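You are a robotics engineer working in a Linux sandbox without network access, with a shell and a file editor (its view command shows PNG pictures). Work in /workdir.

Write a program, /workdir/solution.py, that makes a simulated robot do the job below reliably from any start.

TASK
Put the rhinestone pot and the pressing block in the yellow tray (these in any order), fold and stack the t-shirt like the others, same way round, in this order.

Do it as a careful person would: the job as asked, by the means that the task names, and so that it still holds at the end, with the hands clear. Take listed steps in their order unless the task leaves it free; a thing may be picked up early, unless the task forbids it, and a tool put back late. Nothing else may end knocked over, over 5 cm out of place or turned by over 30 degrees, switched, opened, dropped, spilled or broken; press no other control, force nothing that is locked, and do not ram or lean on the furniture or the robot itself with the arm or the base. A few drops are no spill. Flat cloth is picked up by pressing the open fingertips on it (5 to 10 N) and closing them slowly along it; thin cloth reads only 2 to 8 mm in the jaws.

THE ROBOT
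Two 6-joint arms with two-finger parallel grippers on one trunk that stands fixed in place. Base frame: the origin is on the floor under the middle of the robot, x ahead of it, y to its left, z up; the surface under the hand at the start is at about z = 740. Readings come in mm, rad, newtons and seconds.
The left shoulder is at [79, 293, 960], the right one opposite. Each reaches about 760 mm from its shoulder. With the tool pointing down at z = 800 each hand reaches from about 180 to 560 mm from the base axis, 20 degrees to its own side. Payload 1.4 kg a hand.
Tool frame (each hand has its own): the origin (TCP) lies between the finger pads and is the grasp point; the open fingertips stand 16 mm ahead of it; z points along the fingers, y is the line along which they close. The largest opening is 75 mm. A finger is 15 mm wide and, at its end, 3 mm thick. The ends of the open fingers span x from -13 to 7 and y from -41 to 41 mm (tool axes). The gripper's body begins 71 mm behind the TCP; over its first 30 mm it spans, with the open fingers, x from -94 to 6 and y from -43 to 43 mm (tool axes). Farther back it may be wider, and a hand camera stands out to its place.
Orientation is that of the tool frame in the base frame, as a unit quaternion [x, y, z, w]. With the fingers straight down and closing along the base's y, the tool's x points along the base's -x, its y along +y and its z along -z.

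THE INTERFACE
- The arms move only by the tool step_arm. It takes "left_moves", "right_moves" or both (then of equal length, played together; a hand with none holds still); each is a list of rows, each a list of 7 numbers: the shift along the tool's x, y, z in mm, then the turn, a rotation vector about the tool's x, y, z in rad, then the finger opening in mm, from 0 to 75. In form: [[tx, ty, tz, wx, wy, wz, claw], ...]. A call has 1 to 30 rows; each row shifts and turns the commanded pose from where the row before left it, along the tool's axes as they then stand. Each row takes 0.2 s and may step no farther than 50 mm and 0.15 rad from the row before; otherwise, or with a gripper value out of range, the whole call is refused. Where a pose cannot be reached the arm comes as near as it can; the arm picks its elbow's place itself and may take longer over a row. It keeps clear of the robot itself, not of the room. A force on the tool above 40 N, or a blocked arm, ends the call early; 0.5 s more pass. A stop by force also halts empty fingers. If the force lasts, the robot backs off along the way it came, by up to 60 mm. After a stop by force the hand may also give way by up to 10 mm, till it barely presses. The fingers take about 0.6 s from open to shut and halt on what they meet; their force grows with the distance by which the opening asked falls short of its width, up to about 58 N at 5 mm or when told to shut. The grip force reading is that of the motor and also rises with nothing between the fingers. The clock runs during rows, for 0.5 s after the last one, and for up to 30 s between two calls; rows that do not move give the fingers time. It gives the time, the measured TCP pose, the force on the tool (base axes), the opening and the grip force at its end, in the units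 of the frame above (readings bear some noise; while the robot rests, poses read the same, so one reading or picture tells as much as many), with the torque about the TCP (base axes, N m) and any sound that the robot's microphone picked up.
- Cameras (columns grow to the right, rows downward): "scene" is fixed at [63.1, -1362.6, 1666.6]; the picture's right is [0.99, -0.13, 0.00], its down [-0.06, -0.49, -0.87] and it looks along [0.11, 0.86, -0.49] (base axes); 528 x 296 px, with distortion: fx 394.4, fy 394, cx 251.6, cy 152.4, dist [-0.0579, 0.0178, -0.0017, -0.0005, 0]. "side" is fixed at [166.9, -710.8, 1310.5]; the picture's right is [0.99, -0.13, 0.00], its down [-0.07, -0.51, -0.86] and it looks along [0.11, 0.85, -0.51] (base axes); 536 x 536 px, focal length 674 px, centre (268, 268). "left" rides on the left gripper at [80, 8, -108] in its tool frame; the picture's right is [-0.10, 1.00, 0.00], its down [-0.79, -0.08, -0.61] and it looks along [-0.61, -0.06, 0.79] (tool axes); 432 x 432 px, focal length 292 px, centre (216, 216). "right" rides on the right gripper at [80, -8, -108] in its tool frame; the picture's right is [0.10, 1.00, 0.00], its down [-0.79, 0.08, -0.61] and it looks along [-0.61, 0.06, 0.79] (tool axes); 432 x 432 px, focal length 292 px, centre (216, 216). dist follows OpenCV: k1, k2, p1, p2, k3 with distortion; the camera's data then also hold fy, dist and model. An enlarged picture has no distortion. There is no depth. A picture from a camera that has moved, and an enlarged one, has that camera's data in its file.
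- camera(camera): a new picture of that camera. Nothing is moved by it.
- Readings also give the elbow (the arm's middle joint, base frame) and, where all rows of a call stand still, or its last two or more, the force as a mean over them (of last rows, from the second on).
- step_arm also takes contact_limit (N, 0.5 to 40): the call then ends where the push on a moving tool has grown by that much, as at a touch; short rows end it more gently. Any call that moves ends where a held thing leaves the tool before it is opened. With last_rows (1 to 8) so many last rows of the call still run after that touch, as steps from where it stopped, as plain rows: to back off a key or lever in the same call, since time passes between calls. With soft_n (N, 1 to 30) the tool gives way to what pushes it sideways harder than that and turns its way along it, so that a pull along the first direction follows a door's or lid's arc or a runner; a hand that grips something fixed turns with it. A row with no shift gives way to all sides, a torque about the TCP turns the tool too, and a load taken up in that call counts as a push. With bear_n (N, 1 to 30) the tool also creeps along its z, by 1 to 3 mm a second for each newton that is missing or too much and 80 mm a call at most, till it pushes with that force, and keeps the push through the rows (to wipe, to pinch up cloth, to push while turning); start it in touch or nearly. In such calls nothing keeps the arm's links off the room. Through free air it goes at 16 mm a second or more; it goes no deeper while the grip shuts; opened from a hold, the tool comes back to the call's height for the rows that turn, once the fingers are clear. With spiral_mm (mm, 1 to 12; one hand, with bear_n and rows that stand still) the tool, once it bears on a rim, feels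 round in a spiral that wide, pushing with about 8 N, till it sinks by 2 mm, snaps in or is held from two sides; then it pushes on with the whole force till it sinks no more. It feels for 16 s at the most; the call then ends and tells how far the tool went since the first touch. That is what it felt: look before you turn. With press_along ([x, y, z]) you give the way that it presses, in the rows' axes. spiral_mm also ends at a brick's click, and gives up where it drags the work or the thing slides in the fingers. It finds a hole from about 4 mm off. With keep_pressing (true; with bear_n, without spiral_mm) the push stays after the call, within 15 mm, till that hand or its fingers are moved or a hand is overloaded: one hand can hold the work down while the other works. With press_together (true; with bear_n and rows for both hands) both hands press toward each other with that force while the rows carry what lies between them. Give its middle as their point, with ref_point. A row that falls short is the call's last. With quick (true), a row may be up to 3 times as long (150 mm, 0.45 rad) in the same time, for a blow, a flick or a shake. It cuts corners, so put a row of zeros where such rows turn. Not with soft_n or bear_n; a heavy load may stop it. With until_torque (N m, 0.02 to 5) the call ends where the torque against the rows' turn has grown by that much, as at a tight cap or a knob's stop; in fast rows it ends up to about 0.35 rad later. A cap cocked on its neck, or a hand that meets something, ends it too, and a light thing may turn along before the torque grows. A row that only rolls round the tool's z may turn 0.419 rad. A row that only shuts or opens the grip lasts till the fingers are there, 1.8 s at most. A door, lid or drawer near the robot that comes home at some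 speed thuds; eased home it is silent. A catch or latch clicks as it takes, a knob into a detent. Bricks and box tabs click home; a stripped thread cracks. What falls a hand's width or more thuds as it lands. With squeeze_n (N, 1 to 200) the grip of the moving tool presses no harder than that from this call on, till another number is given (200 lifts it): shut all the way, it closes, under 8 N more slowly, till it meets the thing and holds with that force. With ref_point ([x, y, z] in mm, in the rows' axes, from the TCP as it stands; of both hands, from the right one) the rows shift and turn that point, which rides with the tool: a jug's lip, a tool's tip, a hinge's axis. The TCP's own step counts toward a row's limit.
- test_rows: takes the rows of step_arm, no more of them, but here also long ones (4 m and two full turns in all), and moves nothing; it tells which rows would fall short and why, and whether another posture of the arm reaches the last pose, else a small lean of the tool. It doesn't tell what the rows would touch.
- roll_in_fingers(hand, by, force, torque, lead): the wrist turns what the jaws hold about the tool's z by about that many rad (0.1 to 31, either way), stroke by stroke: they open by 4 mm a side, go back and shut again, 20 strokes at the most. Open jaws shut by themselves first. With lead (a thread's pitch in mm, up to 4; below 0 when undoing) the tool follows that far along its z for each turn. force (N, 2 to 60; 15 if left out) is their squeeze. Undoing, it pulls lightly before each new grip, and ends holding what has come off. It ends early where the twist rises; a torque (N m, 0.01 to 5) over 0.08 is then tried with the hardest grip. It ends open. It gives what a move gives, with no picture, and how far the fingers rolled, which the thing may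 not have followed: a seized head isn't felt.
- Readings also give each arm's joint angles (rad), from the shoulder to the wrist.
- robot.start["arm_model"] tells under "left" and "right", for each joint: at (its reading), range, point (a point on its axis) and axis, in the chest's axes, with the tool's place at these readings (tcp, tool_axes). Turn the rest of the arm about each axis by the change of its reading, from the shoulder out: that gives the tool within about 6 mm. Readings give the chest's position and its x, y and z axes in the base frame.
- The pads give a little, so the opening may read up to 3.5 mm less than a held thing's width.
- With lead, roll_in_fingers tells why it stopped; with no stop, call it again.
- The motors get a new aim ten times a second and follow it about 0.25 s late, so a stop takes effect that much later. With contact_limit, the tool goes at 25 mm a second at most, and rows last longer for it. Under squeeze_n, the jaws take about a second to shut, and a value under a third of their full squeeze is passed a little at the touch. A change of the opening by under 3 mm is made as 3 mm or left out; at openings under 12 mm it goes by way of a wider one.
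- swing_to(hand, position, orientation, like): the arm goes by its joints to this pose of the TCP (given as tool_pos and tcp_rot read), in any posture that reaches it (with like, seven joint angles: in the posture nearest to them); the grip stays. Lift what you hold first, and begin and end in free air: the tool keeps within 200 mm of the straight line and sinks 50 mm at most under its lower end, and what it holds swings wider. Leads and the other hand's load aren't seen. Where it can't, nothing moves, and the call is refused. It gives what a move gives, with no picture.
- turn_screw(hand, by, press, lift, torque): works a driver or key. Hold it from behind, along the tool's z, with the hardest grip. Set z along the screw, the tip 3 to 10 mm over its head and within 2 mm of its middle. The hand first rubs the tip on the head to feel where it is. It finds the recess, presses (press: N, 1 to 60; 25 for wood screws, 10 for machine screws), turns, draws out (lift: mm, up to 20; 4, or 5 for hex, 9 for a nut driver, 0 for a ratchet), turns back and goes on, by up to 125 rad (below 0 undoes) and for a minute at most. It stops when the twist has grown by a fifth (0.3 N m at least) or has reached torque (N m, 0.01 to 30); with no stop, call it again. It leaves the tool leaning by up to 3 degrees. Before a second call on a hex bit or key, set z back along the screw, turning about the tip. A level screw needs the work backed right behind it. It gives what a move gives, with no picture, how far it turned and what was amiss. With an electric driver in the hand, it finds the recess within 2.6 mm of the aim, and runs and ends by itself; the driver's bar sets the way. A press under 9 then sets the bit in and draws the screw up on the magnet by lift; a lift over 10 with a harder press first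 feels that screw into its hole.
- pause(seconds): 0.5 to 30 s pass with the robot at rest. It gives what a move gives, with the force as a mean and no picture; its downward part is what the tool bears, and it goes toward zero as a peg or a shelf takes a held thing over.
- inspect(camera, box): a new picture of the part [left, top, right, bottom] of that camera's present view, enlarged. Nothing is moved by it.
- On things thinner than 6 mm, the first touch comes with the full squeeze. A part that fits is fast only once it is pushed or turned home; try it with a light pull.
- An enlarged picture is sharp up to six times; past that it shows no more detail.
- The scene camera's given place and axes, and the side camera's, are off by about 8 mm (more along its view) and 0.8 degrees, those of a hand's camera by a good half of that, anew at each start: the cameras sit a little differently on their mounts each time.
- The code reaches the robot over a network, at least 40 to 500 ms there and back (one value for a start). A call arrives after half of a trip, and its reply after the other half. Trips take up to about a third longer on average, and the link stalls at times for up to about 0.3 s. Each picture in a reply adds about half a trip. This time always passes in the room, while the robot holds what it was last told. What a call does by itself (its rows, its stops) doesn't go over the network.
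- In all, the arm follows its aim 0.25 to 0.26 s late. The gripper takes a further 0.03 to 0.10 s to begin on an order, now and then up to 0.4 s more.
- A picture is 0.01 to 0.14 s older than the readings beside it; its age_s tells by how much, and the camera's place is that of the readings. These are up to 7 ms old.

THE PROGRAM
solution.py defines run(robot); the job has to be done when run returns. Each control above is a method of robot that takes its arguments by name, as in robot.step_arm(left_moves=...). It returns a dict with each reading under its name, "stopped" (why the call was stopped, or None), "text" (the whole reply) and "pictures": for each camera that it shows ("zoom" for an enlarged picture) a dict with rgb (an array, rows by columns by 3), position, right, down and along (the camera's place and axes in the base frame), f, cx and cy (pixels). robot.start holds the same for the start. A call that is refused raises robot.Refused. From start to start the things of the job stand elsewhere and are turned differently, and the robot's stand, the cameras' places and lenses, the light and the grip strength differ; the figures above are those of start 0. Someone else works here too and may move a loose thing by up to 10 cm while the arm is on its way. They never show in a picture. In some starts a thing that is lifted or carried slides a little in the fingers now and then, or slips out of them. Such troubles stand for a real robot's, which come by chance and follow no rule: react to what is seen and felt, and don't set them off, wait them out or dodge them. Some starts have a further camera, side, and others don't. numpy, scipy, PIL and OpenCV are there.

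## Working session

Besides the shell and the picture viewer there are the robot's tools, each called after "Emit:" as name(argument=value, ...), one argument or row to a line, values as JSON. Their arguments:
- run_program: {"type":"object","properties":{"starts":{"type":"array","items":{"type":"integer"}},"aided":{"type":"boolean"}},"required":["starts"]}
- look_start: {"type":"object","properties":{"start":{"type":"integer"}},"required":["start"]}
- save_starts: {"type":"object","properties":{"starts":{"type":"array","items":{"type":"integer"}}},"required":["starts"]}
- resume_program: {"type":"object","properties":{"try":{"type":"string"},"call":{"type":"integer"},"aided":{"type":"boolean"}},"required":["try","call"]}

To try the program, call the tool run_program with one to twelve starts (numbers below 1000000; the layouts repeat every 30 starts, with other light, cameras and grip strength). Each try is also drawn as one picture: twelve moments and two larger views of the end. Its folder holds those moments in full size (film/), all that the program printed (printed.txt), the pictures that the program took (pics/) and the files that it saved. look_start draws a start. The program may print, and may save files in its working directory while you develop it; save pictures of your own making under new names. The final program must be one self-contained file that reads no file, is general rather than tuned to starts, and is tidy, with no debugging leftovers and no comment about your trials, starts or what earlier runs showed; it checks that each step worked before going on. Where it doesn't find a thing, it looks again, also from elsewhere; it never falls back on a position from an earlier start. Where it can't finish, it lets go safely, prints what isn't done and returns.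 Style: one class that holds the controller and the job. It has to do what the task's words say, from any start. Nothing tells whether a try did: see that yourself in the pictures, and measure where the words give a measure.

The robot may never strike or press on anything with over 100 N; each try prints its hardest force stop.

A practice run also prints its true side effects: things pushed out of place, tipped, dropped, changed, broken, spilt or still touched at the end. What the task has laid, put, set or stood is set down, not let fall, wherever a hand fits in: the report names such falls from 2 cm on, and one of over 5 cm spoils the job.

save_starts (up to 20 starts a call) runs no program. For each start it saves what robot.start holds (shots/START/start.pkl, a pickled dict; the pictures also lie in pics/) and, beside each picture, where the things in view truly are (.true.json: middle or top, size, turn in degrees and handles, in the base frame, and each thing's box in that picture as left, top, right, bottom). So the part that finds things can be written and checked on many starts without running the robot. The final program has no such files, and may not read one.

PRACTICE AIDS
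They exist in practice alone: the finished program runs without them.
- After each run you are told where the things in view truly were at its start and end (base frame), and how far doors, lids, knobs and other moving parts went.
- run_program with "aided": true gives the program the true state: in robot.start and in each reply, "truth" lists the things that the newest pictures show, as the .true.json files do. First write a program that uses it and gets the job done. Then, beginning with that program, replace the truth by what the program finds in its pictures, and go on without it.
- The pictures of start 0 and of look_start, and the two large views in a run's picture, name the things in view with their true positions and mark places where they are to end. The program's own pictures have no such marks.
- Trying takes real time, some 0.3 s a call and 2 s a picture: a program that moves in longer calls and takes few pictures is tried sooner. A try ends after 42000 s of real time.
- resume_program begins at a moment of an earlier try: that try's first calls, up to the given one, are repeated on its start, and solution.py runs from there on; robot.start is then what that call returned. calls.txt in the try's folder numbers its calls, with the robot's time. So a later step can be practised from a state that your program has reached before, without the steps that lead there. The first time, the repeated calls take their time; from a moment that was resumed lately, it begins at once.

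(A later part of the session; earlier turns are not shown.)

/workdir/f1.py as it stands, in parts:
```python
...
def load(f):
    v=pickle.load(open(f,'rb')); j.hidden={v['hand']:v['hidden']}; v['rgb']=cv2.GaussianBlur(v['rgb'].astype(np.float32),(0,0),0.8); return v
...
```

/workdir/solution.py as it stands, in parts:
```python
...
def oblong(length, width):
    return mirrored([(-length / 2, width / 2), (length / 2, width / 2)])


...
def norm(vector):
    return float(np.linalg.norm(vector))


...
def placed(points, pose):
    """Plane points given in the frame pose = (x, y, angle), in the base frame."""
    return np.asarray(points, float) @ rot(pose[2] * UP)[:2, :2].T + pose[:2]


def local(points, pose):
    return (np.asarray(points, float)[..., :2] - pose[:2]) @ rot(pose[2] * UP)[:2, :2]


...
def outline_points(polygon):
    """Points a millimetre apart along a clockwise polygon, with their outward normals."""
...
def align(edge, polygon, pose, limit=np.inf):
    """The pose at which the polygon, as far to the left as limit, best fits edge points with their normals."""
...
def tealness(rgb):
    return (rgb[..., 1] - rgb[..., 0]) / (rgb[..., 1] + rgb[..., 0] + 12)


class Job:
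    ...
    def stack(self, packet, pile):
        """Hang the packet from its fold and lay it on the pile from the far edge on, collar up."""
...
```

Emit:
run_program(
  starts=[212,213,214,215,216,217,218,219,220,221,222,223],
)

```text
start 212: the program ran to its end; ended at 498 s after 208 calls; force stops 0; side effects: none; picture: runs/037_start212/film.png
truly, at the start (base frame, mm): rhinestone pot middle [457.0, 309.0, 756.0], turned -174.0 degrees; yellow tray top [587.0, 218.0, 744.0], turned -90.0 degrees; pressing block middle [384.0, 151.0, 753.0], turned 147.0 degrees; teal t-shirt middle [543.0, -120.0, 742.0], its own corners (two of the hem, then the upper outer ends) [[312.0, -287.0, 742.0], [312.0, 46.0, 742.0], [658.0, 132.0, 743.0], [658.0, -372.0, 743.0]], the middle of its top edge [746.0, -120.0, 742.0], 100% lying open; yellow tray middle [587.0, 218.0, 752.0], turned -90.0 degrees
truly, at the end (base frame, mm): rhinestone pot middle [634.0, 231.0, 760.0], turned -173.0 degrees; yellow tray top [587.0, 220.0, 744.0], turned -89.0 degrees; pressing block middle [564.0, 218.0, 757.0], turned -179.0 degrees; teal t-shirt middle [490.0, -520.0, 795.0], its own corners (two of the hem, then the upper outer ends) [[578.0, -500.0, 804.0], [578.0, -584.0, 787.0], [547.0, -489.0, 797.0], [549.0, -559.0, 788.0]], the middle of its top edge [600.0, -548.0, 783.0], 27% lying open; folded teal t-shirt middle [492.0, -520.0, 771.0], turned -98.0 degrees; folded teal t-shirt middle [502.0, -529.0, 750.0], turned -99.0 degrees; yellow tray middle [587.0, 220.0, 752.0], turned -89.0 degrees

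start 213: the program ran to its end; ended at 463 s after 208 calls; force stops 0; side effects: none; picture: runs/037_start213/film.png
truly, at the start (base frame, mm): rhinestone pot middle [350.0, 287.0, 756.0], turned -122.0 degrees; yellow tray top [487.0, 318.0, 744.0], turned -90.0 degrees; pressing block middle [293.0, 425.0, 753.0], turned -49.0 degrees; teal t-shirt middle [443.0, -20.0, 742.0], its own corners (two of the hem, then the upper outer ends) [[212.0, -187.0, 742.0], [212.0, 146.0, 742.0], [558.0, 232.0, 743.0], [558.0, -272.0, 743.0]], the middle of its top edge [646.0, -20.0, 742.0], 100% lying open; yellow tray middle [487.0, 318.0, 752.0], turned -90.0 degrees
truly, at the end (base frame, mm): rhinestone pot middle [533.0, 318.0, 760.0], turned -119.0 degrees; yellow tray top [487.0, 318.0, 744.0], turned -90.0 degrees; pressing block middle [455.0, 321.0, 757.0], turned 1.0 degrees; teal t-shirt middle [501.0, -408.0, 795.0], its own corners (two of the hem, then the upper outer ends) [[602.0, -351.0, 786.0], [586.0, -465.0, 785.0], [556.0, -357.0, 798.0], [529.0, -482.0, 792.0]], the middle of its top edge [618.0, -425.0, 783.0], 27% lying open; yellow tray middle [487.0, 318.0, 752.0], turned -90.0 degrees; folded teal t-shirt middle [512.0, -408.0, 771.0], turned -96.0 degrees; folded teal t-shirt middle [522.0, -415.0, 750.0], turned -97.0 degrees

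start 214: the program ran to its end; ended at 457 s after 207 calls; force stops 0; side effects: none; picture: runs/037_start214/film.png
truly, at the start (base frame, mm): rhinestone pot middle [345.0, 410.0, 756.0], turned 151.0 degrees; yellow tray top [487.0, 318.0, 744.0], turned -90.0 degrees; pressing block middle [311.0, 236.0, 753.0], turned -24.0 degrees; teal t-shirt middle [443.0, -20.0, 742.0], its own corners (two of the hem, then the upper outer ends) [[212.0, -187.0, 742.0], [212.0, 146.0, 742.0], [558.0, 232.0, 743.0], [558.0, -272.0, 743.0]], the middle of its top edge [646.0, -20.0, 742.0], 100% lying open; yellow tray middle [487.0, 318.0, 752.0], turned -90.0 degrees
truly, at the end (base frame, mm): rhinestone pot middle [531.0, 319.0, 760.0], turned 151.0 degrees; yellow tray top [487.0, 318.0, 744.0], turned -90.0 degrees; pressing block middle [464.0, 322.0, 757.0], turned 0.0 degrees; teal t-shirt middle [415.0, -421.0, 795.0], its own corners (two of the hem, then the upper outer ends) [[495.0, -384.0, 799.0], [514.0, -489.0, 788.0], [475.0, -384.0, 806.0], [468.0, -475.0, 793.0]], the middle of its top edge [523.0, -448.0, 783.0], 28% lying open; folded teal t-shirt middle [426.0, -427.0, 771.0], turned -100.0 degrees; folded teal t-shirt middle [436.0, -436.0, 750.0], turned -100.0 degrees; yellow tray middle [487.0, 318.0, 752.0], turned -90.0 degrees

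start 215: the program ran to its end; ended at 447 s after 203 calls; force stops 0; side effects: none; picture: runs/037_start215/film.png
truly, at the start (base frame, mm): rhinestone pot middle [334.0, 239.0, 756.0], turned 15.0 degrees; yellow tray top [537.0, 218.0, 744.0], turned -90.0 degrees; pressing block middle [370.0, 146.0, 753.0], turned -131.0 degrees; teal t-shirt middle [493.0, -120.0, 742.0], its own corners (two of the hem, then the upper outer ends) [[262.0, -287.0, 742.0], [262.0, 46.0, 742.0], [608.0, 132.0, 743.0], [608.0, -372.0, 743.0]], the middle of its top edge [696.0, -120.0, 742.0], 100% lying open; yellow tray middle [537.0, 218.0, 752.0], turned -90.0 degrees
truly, at the end (base frame, mm): rhinestone pot middle [588.0, 217.0, 760.0], turned 15.0 degrees; yellow tray top [537.0, 218.0, 744.0], turned -90.0 degrees; pressing block middle [507.0, 221.0, 757.0], turned 179.0 degrees; teal t-shirt middle [432.0, -482.0, 795.0], its own corners (two of the hem, then the upper outer ends) [[524.0, -457.0, 785.0], [508.0, -516.0, 795.0], [494.0, -423.0, 799.0], [457.0, -534.0, 791.0]], the middle of its top edge [550.0, -494.0, 783.0], 26% lying open; folded teal t-shirt middle [449.0, -481.0, 771.0], turned -95.0 degrees; folded teal t-shirt middle [460.0, -487.0, 750.0], turned -96.0 degrees; yellow tray middle [537.0, 218.0, 752.0], turned -90.0 degrees

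start 216: the program ran to its end; ended at 471 s after 202 calls; force stops 0; side effects: none; picture: runs/037_start216/film.png
truly, at the start (base frame, mm): rhinestone pot middle [507.0, 419.0, 756.0], turned -152.0 degrees; yellow tray top [587.0, 268.0, 744.0], turned -90.0 degrees; pressing block middle [425.0, 195.0, 753.0], turned -82.0 degrees; teal t-shirt middle [543.0, -70.0, 742.0], its own corners (two of the hem, then the upper outer ends) [[312.0, -237.0, 742.0], [312.0, 96.0, 742.0], [658.0, 182.0, 743.0], [658.0, -322.0, 743.0]], the middle of its top edge [746.0, -70.0, 742.0], 100% lying open; yellow tray middle [587.0, 268.0, 752.0], turned -90.0 degrees
truly, at the end (base frame, mm): rhinestone pot middle [632.0, 266.0, 760.0], turned -152.0 degrees; yellow tray top [587.0, 268.0, 744.0], turned -90.0 degrees; pressing block middle [555.0, 265.0, 757.0], turned -2.0 degrees; teal t-shirt middle [450.0, -467.0, 795.0], its own corners (two of the hem, then the upper outer ends) [[536.0, -428.0, 789.0], [550.0, -495.0, 786.0], [479.0, -392.0, 796.0], [478.0, -495.0, 792.0]], the middle of its top edge [564.0, -447.0, 783.0], 27% lying open; folded teal t-shirt middle [465.0, -462.0, 771.0], turned -79.0 degrees; folded teal t-shirt middle [478.0, -455.0, 750.0], turned -80.0 degrees; yellow tray middle [587.0, 268.0, 752.0], turned -90.0 degrees

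start 217: the program ran to its end; ended at 460 s after 218 calls; force stops 0; side effects: none; picture: runs/037_start217/film.png
truly, at the start (base frame, mm): rhinestone pot middle [365.0, 263.0, 756.0], turned 100.0 degrees; yellow tray top [587.0, 168.0, 744.0], turned -90.0 degrees; pressing block middle [417.0, 172.0, 753.0], turned 12.0 degrees; teal t-shirt middle [543.0, -170.0, 742.0], its own corners (two of the hem, then the upper outer ends) [[312.0, -337.0, 742.0], [312.0, -4.0, 742.0], [658.0, 82.0, 743.0], [658.0, -422.0, 743.0]], the middle of its top edge [746.0, -170.0, 742.0], 100% lying open; yellow tray middle [587.0, 168.0, 752.0], turned -90.0 degrees
truly, at the end (base frame, mm): rhinestone pot middle [631.0, 172.0, 760.0], turned 101.0 degrees; yellow tray top [587.0, 168.0, 744.0], turned -90.0 degrees; pressing block middle [558.0, 170.0, 757.0], turned -2.0 degrees; teal t-shirt middle [470.0, -572.0, 796.0], its own corners (two of the hem, then the upper outer ends) [[543.0, -503.0, 793.0], [564.0, -556.0, 792.0], [502.0, -514.0, 805.0], [527.0, -602.0, 803.0]], the middle of its top edge [575.0, -522.0, 783.0], 27% lying open; folded teal t-shirt middle [488.0, -563.0, 771.0], turned -62.0 degrees; folded teal t-shirt middle [497.0, -562.0, 750.0], turned -62.0 degrees; yellow tray middle [587.0, 168.0, 752.0], turned -90.0 degrees

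start 218: the program ran to its end; ended at 502 s after 214 calls; force stops 0; side effects: none; picture: runs/037_start218/film.png
truly, at the start (base frame, mm): rhinestone pot middle [320.0, 276.0, 756.0], turned 80.0 degrees; yellow tray top [537.0, 268.0, 744.0], turned -90.0 degrees; pressing block middle [296.0, 143.0, 753.0], turned -69.0 degrees; teal t-shirt middle [493.0, -70.0, 742.0], its own corners (two of the hem, then the upper outer ends) [[262.0, -237.0, 742.0], [262.0, 96.0, 742.0], [608.0, 182.0, 743.0], [608.0, -322.0, 743.0]], the middle of its top edge [696.0, -70.0, 742.0], 100% lying open; yellow tray middle [537.0, 268.0, 752.0], turned -90.0 degrees
truly, at the end (base frame, mm): rhinestone pot middle [580.0, 272.0, 760.0], turned 79.0 degrees; yellow tray top [537.0, 268.0, 744.0], turned -90.0 degrees; pressing block middle [512.0, 268.0, 757.0], turned 0.0 degrees; teal t-shirt middle [532.0, -475.0, 794.0], its own corners (two of the hem, then the upper outer ends) [[592.0, -399.0, 786.0], [625.0, -501.0, 796.0], [588.0, -425.0, 797.0], [596.0, -497.0, 791.0]], the middle of its top edge [634.0, -422.0, 782.0], 29% lying open; folded teal t-shirt middle [532.0, -469.0, 771.0], turned -67.0 degrees; folded teal t-shirt middle [544.0, -468.0, 750.0], turned -68.0 degrees; yellow tray middle [537.0, 268.0, 752.0], turned -90.0 degrees

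start 219: the program ran to its end; ended at 478 s after 206 calls; force stops 0; side effects: none; picture: runs/037_start219/film.png
truly, at the start (base frame, mm): rhinestone pot middle [311.0, 150.0, 756.0], turned -5.0 degrees; yellow tray top [537.0, 218.0, 744.0], turned -90.0 degrees; pressing block middle [297.0, 248.0, 753.0], turned -101.0 degrees; teal t-shirt middle [493.0, -120.0, 742.0], its own corners (two of the hem, then the upper outer ends) [[262.0, -287.0, 742.0], [262.0, 46.0, 742.0], [608.0, 132.0, 743.0], [608.0, -372.0, 743.0]], the middle of its top edge [696.0, -120.0, 742.0], 100% lying open; yellow tray middle [537.0, 218.0, 752.0], turned -90.0 degrees
truly, at the end (base frame, mm): rhinestone pot middle [589.0, 225.0, 760.0], turned -3.0 degrees; yellow tray top [537.0, 218.0, 744.0], turned -90.0 degrees; pressing block middle [510.0, 221.0, 757.0], turned 178.0 degrees; teal t-shirt middle [414.0, -493.0, 798.0], its own corners (two of the hem, then the upper outer ends) [[492.0, -438.0, 793.0], [490.0, -533.0, 794.0], [478.0, -446.0, 808.0], [469.0, -514.0, 792.0]], the middle of its top edge [529.0, -499.0, 782.0], 28% lying open; folded teal t-shirt middle [417.0, -486.0, 771.0], turned -88.0 degrees; folded teal t-shirt middle [430.0, -485.0, 750.0], turned -89.0 degrees; yellow tray middle [537.0, 218.0, 752.0], turned -90.0 degrees

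start 220: the program ran to its end; ended at 506 s after 215 calls; force stops 0; side effects: none; picture: runs/037_start220/film.png
truly, at the start (base frame, mm): rhinestone pot middle [259.0, 252.0, 756.0], turned -107.0 degrees; yellow tray top [487.0, 218.0, 744.0], turned -90.0 degrees; pressing block middle [323.0, 155.0, 753.0], turned 10.0 degrees; teal t-shirt middle [443.0, -120.0, 742.0], its own corners (two of the hem, then the upper outer ends) [[212.0, -287.0, 742.0], [212.0, 46.0, 742.0], [558.0, 132.0, 743.0], [558.0, -372.0, 743.0]], the middle of its top edge [646.0, -120.0, 742.0], 100% lying open; yellow tray middle [487.0, 218.0, 752.0], turned -90.0 degrees
truly, at the end (base frame, mm): rhinestone pot middle [531.0, 217.0, 760.0], turned -46.0 degrees; yellow tray top [487.0, 218.0, 744.0], turned -90.0 degrees; pressing block middle [460.0, 217.0, 757.0], turned -1.0 degrees; teal t-shirt middle [445.0, -499.0, 795.0], its own corners (two of the hem, then the upper outer ends) [[532.0, -457.0, 788.0], [535.0, -535.0, 788.0], [518.0, -448.0, 799.0], [501.0, -559.0, 799.0]], the middle of its top edge [564.0, -500.0, 782.0], 26% lying open; folded teal t-shirt middle [451.0, -499.0, 771.0], turned -88.0 degrees; folded teal t-shirt middle [463.0, -497.0, 750.0], turned -87.0 degrees; yellow tray middle [487.0, 218.0, 752.0], turned -90.0 degrees

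start 221: the program ran to its end; ended at 483 s after 199 calls; force stops 0; side effects: none; picture: runs/037_start221/film.png
truly, at the start (base frame, mm): rhinestone pot middle [362.0, 352.0, 756.0], turned 91.0 degrees; yellow tray top [522.0, 317.0, 744.0], turned -93.0 degrees; pressing block middle [364.0, 262.0, 753.0], turned -109.0 degrees; teal t-shirt middle [543.0, -70.0, 742.0], its own corners (two of the hem, then the upper outer ends) [[312.0, -237.0, 742.0], [312.0, 96.0, 742.0], [658.0, 182.0, 743.0], [658.0, -322.0, 743.0]], the middle of its top edge [746.0, -70.0, 742.0], 100% lying open; yellow tray middle [522.0, 317.0, 752.0], turned -93.0 degrees
truly, at the end (base frame, mm): rhinestone pot middle [571.0, 319.0, 760.0], turned 89.0 degrees; yellow tray top [522.0, 317.0, 744.0], turned -93.0 degrees; pressing block middle [491.0, 321.0, 757.0], turned 176.0 degrees; teal t-shirt middle [464.0, -442.0, 795.0], its own corners (two of the hem, then the upper outer ends) [[556.0, -388.0, 788.0], [554.0, -478.0, 786.0], [500.0, -373.0, 801.0], [506.0, -501.0, 798.0]], the middle of its top edge [582.0, -430.0, 783.0], 27% lying open; folded teal t-shirt middle [476.0, -439.0, 771.0], turned -84.0 degrees; folded teal t-shirt middle [490.0, -435.0, 750.0], turned -85.0 degrees; yellow tray middle [522.0, 317.0, 752.0], turned -93.0 degrees

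start 222: the program ran to its end; ended at 516 s after 224 calls; force stops 0; side effects: none; picture: runs/037_start222/film.png
truly, at the start (base frame, mm): rhinestone pot middle [432.0, 197.0, 756.0], turned 164.0 degrees; yellow tray top [587.0, 168.0, 744.0], turned -90.0 degrees; pressing block middle [398.0, 93.0, 753.0], turned 53.0 degrees; teal t-shirt middle [543.0, -170.0, 742.0], its own corners (two of the hem, then the upper outer ends) [[312.0, -337.0, 742.0], [312.0, -4.0, 742.0], [658.0, 82.0, 743.0], [658.0, -422.0, 743.0]], the middle of its top edge [746.0, -170.0, 742.0], 100% lying open; yellow tray middle [587.0, 168.0, 752.0], turned -90.0 degrees
truly, at the end (base frame, mm): rhinestone pot middle [634.0, 170.0, 760.0], turned 169.0 degrees; yellow tray top [587.0, 168.0, 744.0], turned -90.0 degrees; pressing block middle [552.0, 162.0, 757.0], turned -2.0 degrees; teal t-shirt middle [447.0, -504.0, 796.0], its own corners (two of the hem, then the upper outer ends) [[538.0, -477.0, 788.0], [547.0, -548.0, 789.0], [504.0, -457.0, 800.0], [466.0, -554.0, 790.0]], the middle of its top edge [560.0, -518.0, 783.0], 24% lying open; folded teal t-shirt middle [459.0, -506.0, 771.0], turned -95.0 degrees; folded teal t-shirt middle [469.0, -513.0, 750.0], turned -96.0 degrees; yellow tray middle [587.0, 168.0, 752.0], turned -90.0 degrees

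start 223: the program ran to its end; ended at 506 s after 218 calls; force stops 0; side effects: none; picture: runs/037_start223/film.png
truly, at the start (base frame, mm): rhinestone pot middle [338.0, 358.0, 756.0], turned -160.0 degrees; yellow tray top [537.0, 268.0, 744.0], turned -90.0 degrees; pressing block middle [410.0, 357.0, 753.0], turned 80.0 degrees; teal t-shirt middle [493.0, -70.0, 742.0], its own corners (two of the hem, then the upper outer ends) [[262.0, -237.0, 742.0], [262.0, 96.0, 742.0], [608.0, 182.0, 743.0], [608.0, -322.0, 743.0]], the middle of its top edge [696.0, -70.0, 742.0], 100% lying open; yellow tray middle [537.0, 268.0, 752.0], turned -90.0 degrees
truly, at the end (base frame, mm): rhinestone pot middle [588.0, 271.0, 760.0], turned -161.0 degrees; yellow tray top [537.0, 268.0, 744.0], turned -90.0 degrees; pressing block middle [504.0, 265.0, 757.0], turned 1.0 degrees; teal t-shirt middle [483.0, -445.0, 795.0], its own corners (two of the hem, then the upper outer ends) [[582.0, -418.0, 785.0], [567.0, -511.0, 788.0], [556.0, -417.0, 796.0], [513.0, -508.0, 791.0]], the middle of its top edge [594.0, -461.0, 783.0], 27% lying open; folded teal t-shirt middle [496.0, -445.0, 771.0], turned -102.0 degrees; folded teal t-shirt middle [505.0, -453.0, 750.0], turned -102.0 degrees; yellow tray middle [537.0, 268.0, 752.0], turned -90.0 degrees
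```

```bash
cd /workdir && cmp solution.py old/solution_037.py && python fin.py 37 380 && for d in runs/037_*; do echo $d $(grep -c swing_to $d/calls.txt) "$(cat $d/printed.txt)"; done
```

```text
runs/037_start212 0 
runs/037_start213 0 
runs/037_start214 0 
runs/037_start215 0 
runs/037_start216 0 
runs/037_start217 0 
runs/037_start218 0 
runs/037_start219 0 
runs/037_start220 0 
runs/037_start221 0 
runs/037_start222 3 
runs/037_start223 0 
```

View /workdir/v.png

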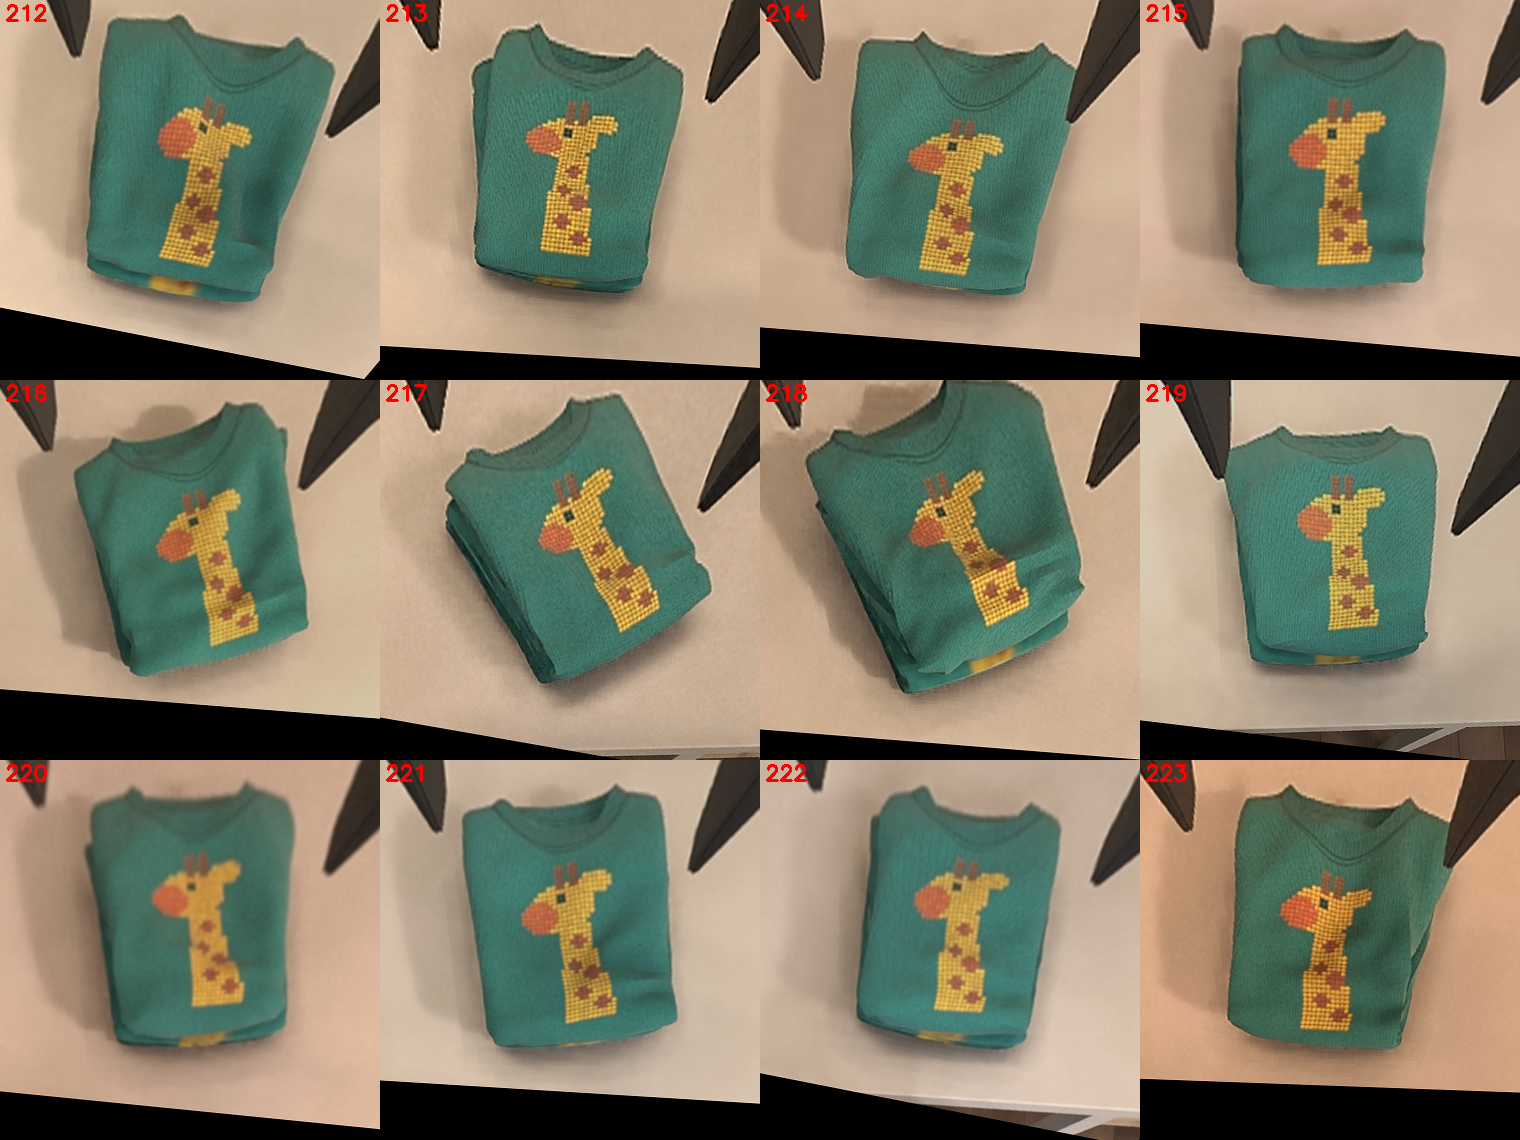

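```bash
cd /workdir && ls runs/037_start222 && grep -n -B3 -A2 swing_to runs/037_start222/calls.txt | cut -c1-220; ls runs/037_start222/pics | tail -4; ls runs/037_start222/film
```

```text
calls.txt
film
film.png
pics
printed.txt
solution.py
41-41 76.7 s step_arm
42-42 78.3 s step_arm
43-43 79.8 s step_arm
44:44 80.7 s swing_to
45-45 81.8 s step_arm
46-46 83.5 s step_arm
--
130-130 270.7 s step_arm
131-131 272.0 s step_arm
132-132 273.4 s step_arm
133:133 274.3 s swing_to
134:134 275.3 s swing_to
135-135 278.0 s step_arm
136-136 283.9 s step_arm
263_right.json
263_right.png
265_right.json
265_right.png
00_0s.png
01_26s.png
02_54s.png
03_80s.png
04_106s.png
05_134s.png
06_162s.png
07_204s.png
08_259s.png
09_338s.png
10_427s.png
11_516s.png
```

```bash
cd /workdir && cat > meas.py <<'E'
# size and overhang of the stacked shirt, from the program's last picture and the reported true places
import cv2,glob,numpy as np,json,sys
T={212:((490,-520),(600,-548),(492,-520),-98),213:((501,-408),(618,-425),(512,-408),-96),214:((415,-421),(523,-448),(426,-427),-100),
215:((432,-482),(550,-494),(449,-481),-95),216:((450,-467),(564,-447),(465,-462),-79),217:((470,-572),(575,-522),(488,-563),-62),
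218:((532,-475),(634,-422),(532,-469),-67),219:((414,-493),(529,-499),(417,-486),-88),220:((445,-499),(564,-500),(451,-499),-88),
221:((464,-442),(582,-430),(476,-439),-84),222:((447,-504),(560,-518),(459,-506),-95),223:((483,-445),(594,-461),(496,-445),-102)}
for s,(c,n,p,y) in T.items():
    a=np.radians(y+90); R=np.array([[np.cos(a),-np.sin(a)],[np.sin(a),np.cos(a)]])
    print(s,'middle',((np.array(c)-p)@R).round(),'neck',((np.array(n)-p)@R).round())
E
python meas.py; python - <<'E'
import json,glob
f=glob.glob('/workdir/shots/*/pics/*right*.true.json')[:1] or glob.glob('/workdir/shots/*/*right*.true.json')[:1]
print(f)
for t in json.load(open(f[0])) if isinstance(json.load(open(f[0])),list) else json.load(open(f[0])).get('things',[]): print(t)
E
```

```text
212 middle [-2. -0.] neck [111. -13.]
213 middle [-11.  -1.] neck [107.  -6.]
214 middle [-12.   4.] neck [99. -4.]
215 middle [-17.  -2.] neck [102.  -4.]
216 middle [-16.  -2.] neck [100.  -4.]
217 middle [-20.   1.] neck [96. -5.]
218 middle [-2. -6.] neck [112.   3.]
219 middle [-3. -7.] neck [111. -17.]
220 middle [-6.  0.] neck [113.  -5.]
221 middle [-12.  -2.] neck [106.  -2.]
222 middle [-12.   1.] neck [102.  -3.]
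223 middle [-13.  -3.] neck [99.  5.]
['/workdir/shots/3/pics/000_right.true.json']
{'name': 'rhinestone pot', 'centre': [350.0, 287.0, 756.0], 'size': [42.0, 42.0, 33.0], 'yaw': -122.0, 'tilt': 0, 'foot_top_z': [740.0, 773.0], 'box': [400, 163, 432, 204]}
{'name': 'yellow tray', 'top': [487.0, 318.0, 744.0], 'size': [96.0, 156.0], 'yaw': -90.0}
{'name': 'pressing block', 'centre': [293.0, 425.0, 753.0], 'size': [75.0, 36.0, 26.0], 'yaw': -49.0, 'tilt': 0, 'foot_top_z': [740.0, 766.0]}
{'name': 'teal t-shirt', 'centre': [443.0, -20.0, 742.0], 'corners': [[558.0, 232.0, 743.0], [212.0, 146.0, 742.0], [212.0, -187.0, 742.0], [558.0, -272.0, 743.0]], 'top_z': 748.0, 'own_corners': [[212.0, -187.0, 742.0], [212.0, 146.0, 742.0], [558.0, 232.0, 743.0], [558.0, -272.0, 743.0]], 'lies_open': 1.0, 'neck': [646.0, -20.0, 742.0], 'box': [0, 0, 365, 298]}
{'name': 'yellow tray', 'centre': [487.0, 318.0, 752.0], 'size': [110.0, 170.0, 24.0], 'yaw': -90.0, 'tilt': 0, 'foot_top_z': [740.0, 764.0], 'box': [354, 207, 432, 288]}
```

```bash
cd /workdir && cat > meas2.py <<'E'
# outline of the stack in the program's last picture, in the pile's frame (anchored at the true neck)
import cv2,glob,numpy as np,json,sys,re
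from meas import T
import solution as S
run=int(sys.argv[1]); ims=[]
def outline(f,z):
    c=json.load(open(f.replace('.png','.json'))); im=cv2.imread(f); A=np.array([c['right'],c['down'],c['along']]).T; p=np.array(c['position'])
    rgb=cv2.GaussianBlur(im,(0,0),.8).astype(float)[...,::-1]; m=cv2.morphologyEx((S.tealness(rgb)>.09).astype(np.uint8),cv2.MORPH_OPEN,np.ones((3,3)))
    k=max(cv2.findContours(m,cv2.RETR_EXTERNAL,cv2.CHAIN_APPROX_NONE)[0],key=cv2.contourArea)[:,0].astype(float)
    r=np.c_[(k-215.5)/c['f'],np.ones(len(k))]@A.T; P=(p+r*((z-p[2])/r[:,2])[:,None])[:,:2]
    return P,im,A,p,c['f']
def sides(L,us): return np.array([[L[abs(L[:,0]-u)<6,1].max(),L[abs(L[:,0]-u)<6,1].min()] for u in us])
for d in sorted(glob.glob(f'runs/{run:03d}_*')):
    s=int(d.split('start')[1]); _,n,pc,y=T[s]; pile=np.r_[pc,np.radians(y+90)]; neck=S.local(np.array(n),pile)
    P,im,A,p,f=outline(sorted(glob.glob(d+'/pics/*_right.png'))[-1],788)
    t=np.roll(P,-3,0)-np.roll(P,3,0); N=t[:,::-1]*[1,-1]/(np.linalg.norm(t,axis=1)[:,None]+1e-9)
    if ((P-P.mean(0))*N).sum()<0: N=-N
    pose=S.align(np.c_[P,N],S.FOLDED,np.r_[P.mean(0),pile[2]]); L=S.local(P,pose)
    top=L[L[:,0]>70]; l=top[(top[:,1]>30)&(top[:,1]<75)]; r=top[(top[:,1]<-30)&(top[:,1]>-75)]
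    v=(l[l[:,0].argmax(),1]+r[r[:,0].argmax(),1])/2; u=np.median(top[abs(top[:,1]-v)<12,0])
    pose[:2]=S.placed(np.array([u,v])-neck,pose); L=S.local(P,pose); w=sides(L,[-70,0,65])
    ref=sides(S.outline_points(S.FOLDED)[0],[-70,0,65])
    print(s,'length %d'%np.ptp(L[:,0]),'widths',(w[:,0]-w[:,1]).round(),'ends',np.array([L[:,0].min()+112,L[:,0].max()-113]).round(),'sides beyond pile L',(w-ref)[:,0].round(),'R',(ref-w)[:,1].round(),'turn %d'%np.degrees(pose[2]-pile[2]))
    U,V=np.meshgrid(np.linspace(160,-160,380),np.linspace(160,-160,380),indexing='ij'); G=S.placed(np.stack([U,V],-1),pose)
    q=(np.dstack([G,U*0+788])-p)@A; o=cv2.remap(im,(215.5+f*q[...,:2]/q[...,2:]).astype(np.float32),None,cv2.INTER_CUBIC).astype(float)
    o=(o*min(2.2,200/np.percentile(o,90))).clip(0,255).astype(np.uint8); px=lambda X:((160-X[:,::-1])*379/320).round().astype(np.int32)
    cv2.polylines(o,[px(S.oblong(229,189))],True,(255,255,255),1); cv2.polylines(o,[px(S.oblong(279,239))],True,(0,0,255),1)
    cv2.putText(o,str(s),(5,20),0,0.7,(0,0,255),2); ims.append(o)
while len(ims)%4: ims.append(ims[0]*0)
cv2.imwrite('v2.png',np.vstack([np.hstack(ims[i:i+4]) for i in range(0,len(ims),4)]))
E
python meas2.py 37 | tail -12
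```

```text
212 length 249 widths [173. 187. 204.] ends [-11.  14.] sides beyond pile L [-9.  1. 12.] R [5. 3. 9.] turn -7
213 length 225 widths [159. 168. 187.] ends [8. 8.] sides beyond pile L [-20. -12.   3.] R [ 2. -3.  1.] turn -4
214 length 230 widths [170. 185. 194.] ends [-2.  4.] sides beyond pile L [ 5. 10. 15.] R [-12.  -7.  -4.] turn 0
215 length 234 widths [170. 177. 185.] ends [-9.  1.] sides beyond pile L [-6. -5. -5.] R [-1. -1.  6.] turn 1
216 length 222 widths [177. 181. 193.] ends [4. 2.] sides beyond pile L [-4. -5. -1.] R [ 3.  3. 10.] turn 0
217 length 224 widths [180. 186. 194.] ends [-1. -2.] sides beyond pile L [-5. -1.  3.] R [7. 4. 7.] turn -1
218 length 256 widths [190. 205. 217.] ends [-6. 26.] sides beyond pile L [ 4.  5. 10.] R [ 9. 17. 24.] turn -1
219 length 216 widths [162. 176. 188.] ends [18.  9.] sides beyond pile L [-14. -13. -10.] R [-1.  6. 14.] turn 2
220 length 229 widths [159. 167. 181.] ends [10. 14.] sides beyond pile L [-10.  -9.  -4.] R [-9. -7.  1.] turn 2
221 length 225 widths [172. 176. 183.] ends [3. 4.] sides beyond pile L [-5. -6. -5.] R [-0.  0.  4.] turn 0
222 length 223 widths [160. 164. 169.] ends [9. 8.] sides beyond pile L [-11. -10.  -7.] R [-7. -8. -7.] turn -3
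223 length 220 widths [163. 175. 194.] ends [5. 1.] sides beyond pile L [ 2. -0.  5.] R [-16.  -8.   6.] turn 6
```

View /workdir/v2.png

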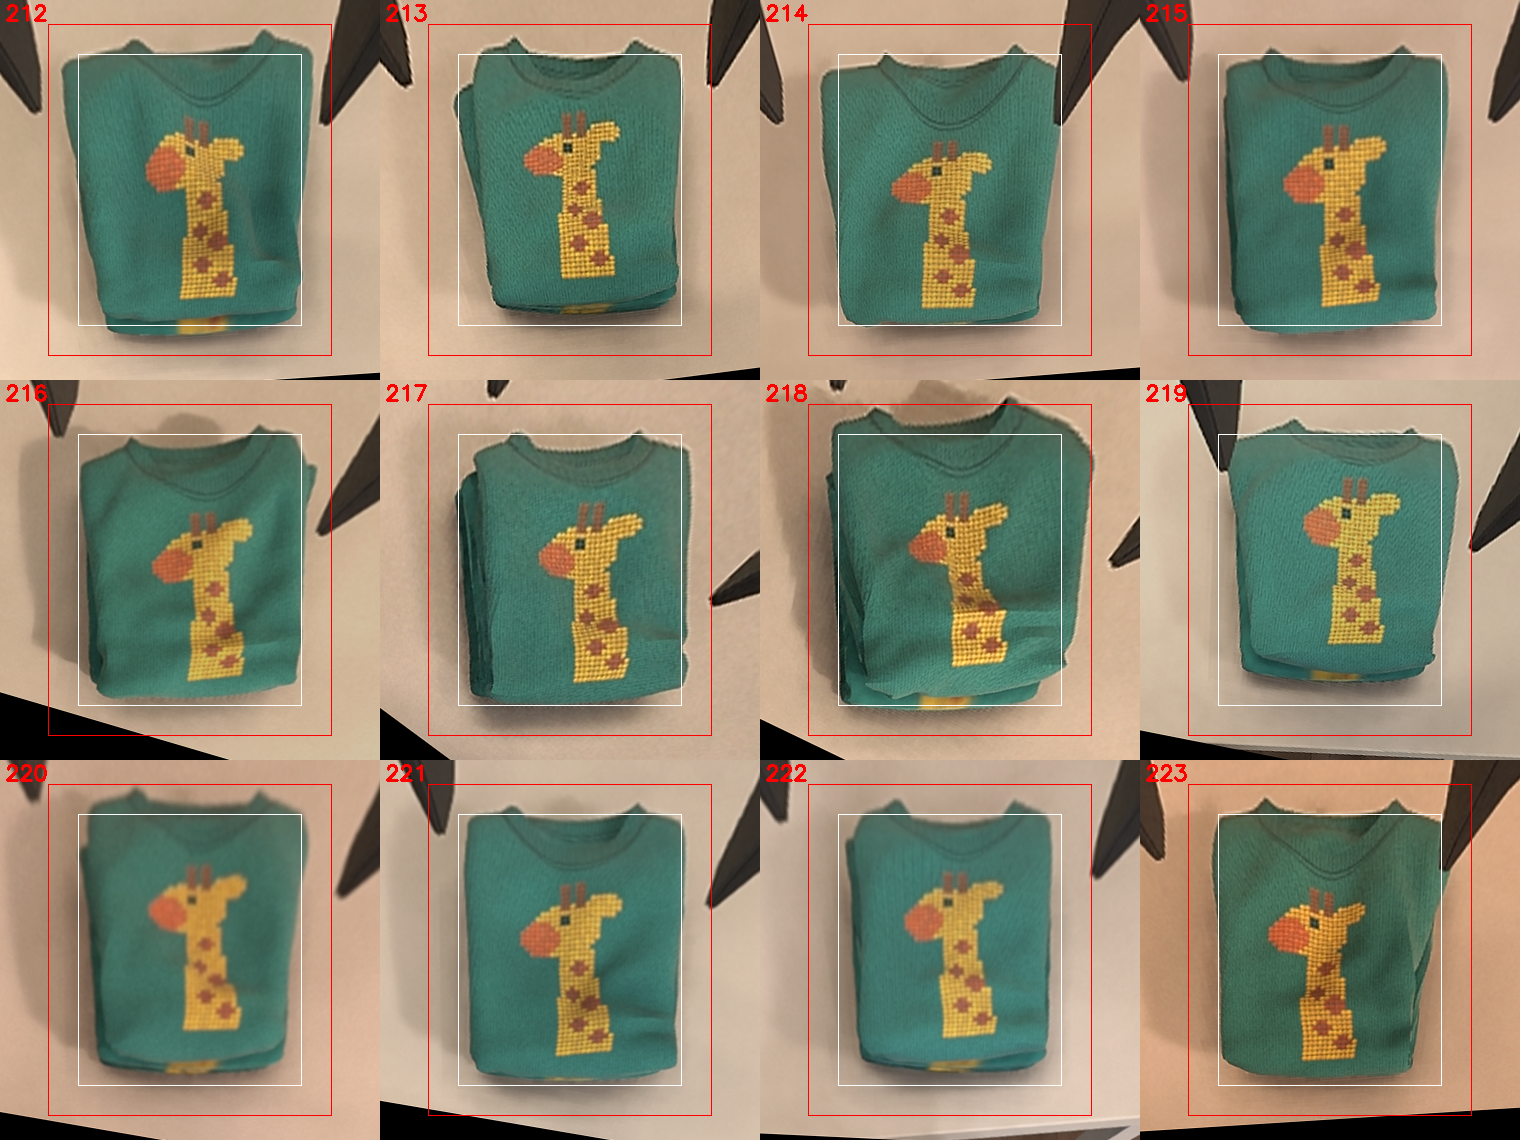

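```bash
cd /workdir && python - <<'E'
import cv2,glob,numpy as np
fs=sorted(glob.glob('runs/037_start218/pics/*.png')); fs=[f for f in fs if 'left' in f or 'right' in f][-12:]
ims=[]
for f in fs:
    im=cv2.resize(cv2.imread(f),(380,380)); im=(im*min(2.2,200/np.percentile(im,90))).clip(0,255).astype(np.uint8); cv2.putText(im,f.split('/')[-1],(5,20),0,0.7,(0,0,255),2); ims.append(im)
cv2.imwrite('v3.png',np.vstack([np.hstack(ims[i:i+4]) for i in range(0,12,4)]))
E
cat > meas3.py <<'E'
# the bare pile, measured like the stack: every right-hand picture in which its whole outline fits the folded shape
import cv2,glob,numpy as np,json,sys
import solution as S
for d in sorted(glob.glob('runs/037_*')):
    out=[]
    for f in sorted(glob.glob(d+'/pics/*_right.png'))[-8:]:
        c=json.load(open(f.replace('.png','.json'))); im=cv2.imread(f); A=np.array([c['right'],c['down'],c['along']]).T; p=np.array(c['position'])
        rgb=cv2.GaussianBlur(im,(0,0),.8).astype(float)[...,::-1]; m=cv2.morphologyEx((S.tealness(rgb)>.09).astype(np.uint8),cv2.MORPH_OPEN,np.ones((3,3)))
        k=min([k for k in cv2.findContours(m,cv2.RETR_EXTERNAL,cv2.CHAIN_APPROX_NONE)[0] if cv2.contourArea(k)>3000],key=lambda k:np.linalg.norm(k[:,0].mean(0)-[216,150]))[:,0].astype(float)
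        r=np.c_[(k-215.5)/c['f'],np.ones(len(k))]@A.T; P=(p+r*((768-p[2])/r[:,2])[:,None])[:,:2]
        ce,sz,a=cv2.minAreaRect(P.astype(np.float32)); out.append('%s y%d %dx%d'%(f.split('/')[-1][:3],ce[1],max(sz),min(sz)))
    print(d[-3:],'; '.join(out))
E
python meas3.py
```

```text
212 166 y7 348x165; 190 y7 213x183; 192 y-551 229x186; 200 y37 238x169; 211 y-215 224x184; 213 y35 238x169; 238 y-215 247x215; 248 y-555 256x219
213 189 y-43 188x155; 191 y-403 209x176; 193 y-400 210x177; 201 y-5 214x152; 210 y-231 210x175; 213 y-4 215x152; 238 y-225 233x200; 247 y-392 237x198
214 167 y-4 310x162; 190 y-3 204x165; 192 y-434 221x183; 200 y34 228x166; 209 y-218 221x181; 212 y33 227x166; 237 y-217 235x211; 246 y-430 241x208
215 159 y-18 349x156; 182 y-15 211x165; 185 y-487 222x187; 193 y21 237x159; 203 y-221 223x186; 206 y20 236x159; 231 y-225 247x194; 241 y-489 247x196
216 159 y-33 327x157; 183 y-24 214x170; 185 y-471 213x180; 193 y5 236x164; 204 y-246 218x182; 206 y4 234x164; 231 y-257 238x209; 241 y-485 232x206
217 191 y-572 218x177; 199 y-1 215x169; 209 y-237 215x177; 211 y-2 214x169; 236 y-237 233x188; 246 y-490 236x190; 255 y-562 238x205; 257 y-559 237x206
218 187 y-472 232x185; 190 y-472 234x187; 198 y46 234x168; 208 y-200 222x184; 210 y45 234x168; 236 y-204 248x216; 246 y-426 260x228; 254 y-487 268x232
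219 163 y-40 312x154; 186 y-36 193x161; 189 y-476 208x172; 197 y-16 221x161; 207 y-241 203x174; 209 y-16 219x161; 235 y-241 223x207; 245 y-474 225x201
220 173 y-11 283x143; 197 y-11 187x151; 199 y-479 218x178; 207 y14 212x151; 218 y-216 210x178; 220 y14 212x151; 245 y-214 233x198; 255 y-480 241x196
221 158 y-20 334x161; 181 y-17 213x181; 184 y-453 218x181; 192 y22 232x175; 202 y-223 218x182; 204 y22 232x175; 230 y-225 238x193; 240 y-455 239x194
222 205 y-21 192x155; 207 y-503 212x181; 215 y-42 220x146; 226 y-265 211x179; 228 y-40 218x147; 253 y-263 233x182; 263 y-497 235x179; 265 y-496 236x179
223 179 y1 325x158; 202 y0 199x165; 204 y-448 222x185; 212 y40 224x166; 223 y-201 219x181; 225 y40 223x166; 250 y-213 231x208; 260 y-451 230x205
```

View /workdir/v3.png

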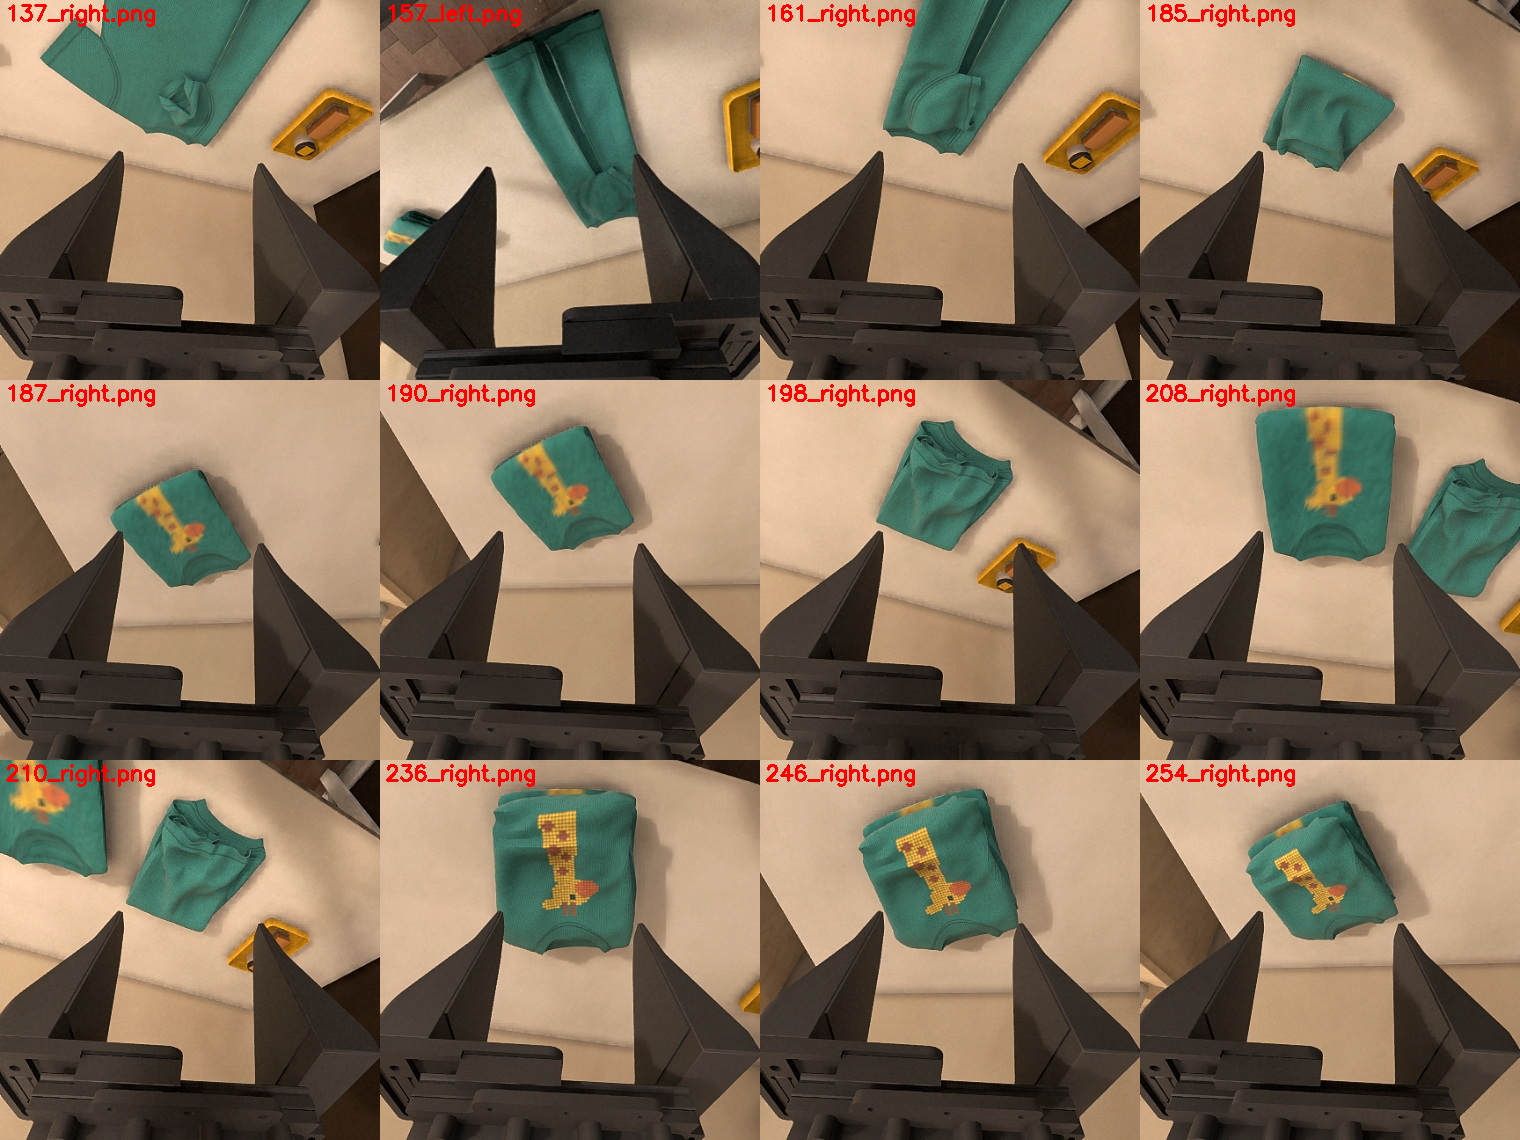

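```bash
cd /workdir && python - <<'E'
s=open('meas2.py').read()
s=s.replace("    t=np.roll(P,-3,0)","    k=np.mean(np.array(BARE[s])/[225,184]); c0=P.mean(0); P=c0+(P-c0)/k\n    t=np.roll(P,-3,0)")
s=s.replace("G=S.placed(np.stack([U,V],-1),pose)","G=c0+(S.placed(np.stack([U,V],-1),pose)-c0)*k")
s=s.replace("def outline(","BARE={212:(229,186),213:(210,177),214:(221,183),215:(222,187),216:(213,180),217:(218,177),218:(234,187),219:(208,172),220:(218,178),221:(218,181),222:(212,181),223:(222,185)}\ndef outline(")
open('meas4.py','w').write(s)
E
python meas4.py 37 | tail -12
```

```text
212 length 246 widths [170. 184. 201.] ends [-8. 14.] sides beyond pile L [-12.  -2.  10.] R [5. 3. 8.] turn -7
213 length 238 widths [168. 179. 198.] ends [-3. 11.] sides beyond pile L [-11.  -3.   9.] R [ 2. -0.  5.] turn -3
214 length 234 widths [172. 188. 197.] ends [-5.  4.] sides beyond pile L [ 5. 11. 16.] R [-10.  -6.  -3.] turn 0
215 length 234 widths [169. 177. 184.] ends [-8.  1.] sides beyond pile L [-6. -5. -5.] R [-2. -1.  6.] turn 1
216 length 228 widths [185. 189. 201.] ends [-3.  1.] sides beyond pile L [6. 3. 5.] R [ 2.  3. 13.] turn 3
217 length 232 widths [184. 193. 199.] ends [-9. -2.] sides beyond pile L [-2.  2.  6.] R [ 9.  8. 10.] turn -1
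218 length 248 widths [183. 199. 210.] ends [ 1. 25.] sides beyond pile L [2. 3. 7.] R [ 4. 13. 19.] turn -1
219 length 230 widths [174. 190. 204.] ends [2. 8.] sides beyond pile L [-14. -11.  -3.] R [11. 18. 23.] turn 0
220 length 236 widths [164. 173. 188.] ends [ 3. 14.] sides beyond pile L [-6. -5. -0.] R [-7. -4.  5.] turn 2
221 length 232 widths [176. 181. 187.] ends [-3.  5.] sides beyond pile L [-5. -6. -3.] R [4. 4. 7.] turn 0
222 length 232 widths [167. 170. 176.] ends [1. 9.] sides beyond pile L [-7. -7. -4.] R [-4. -6. -4.] turn -3
223 length 221 widths [164. 176. 195.] ends [4. 1.] sides beyond pile L [3. 0. 5.] R [-16.  -7.   6.] turn 6
```

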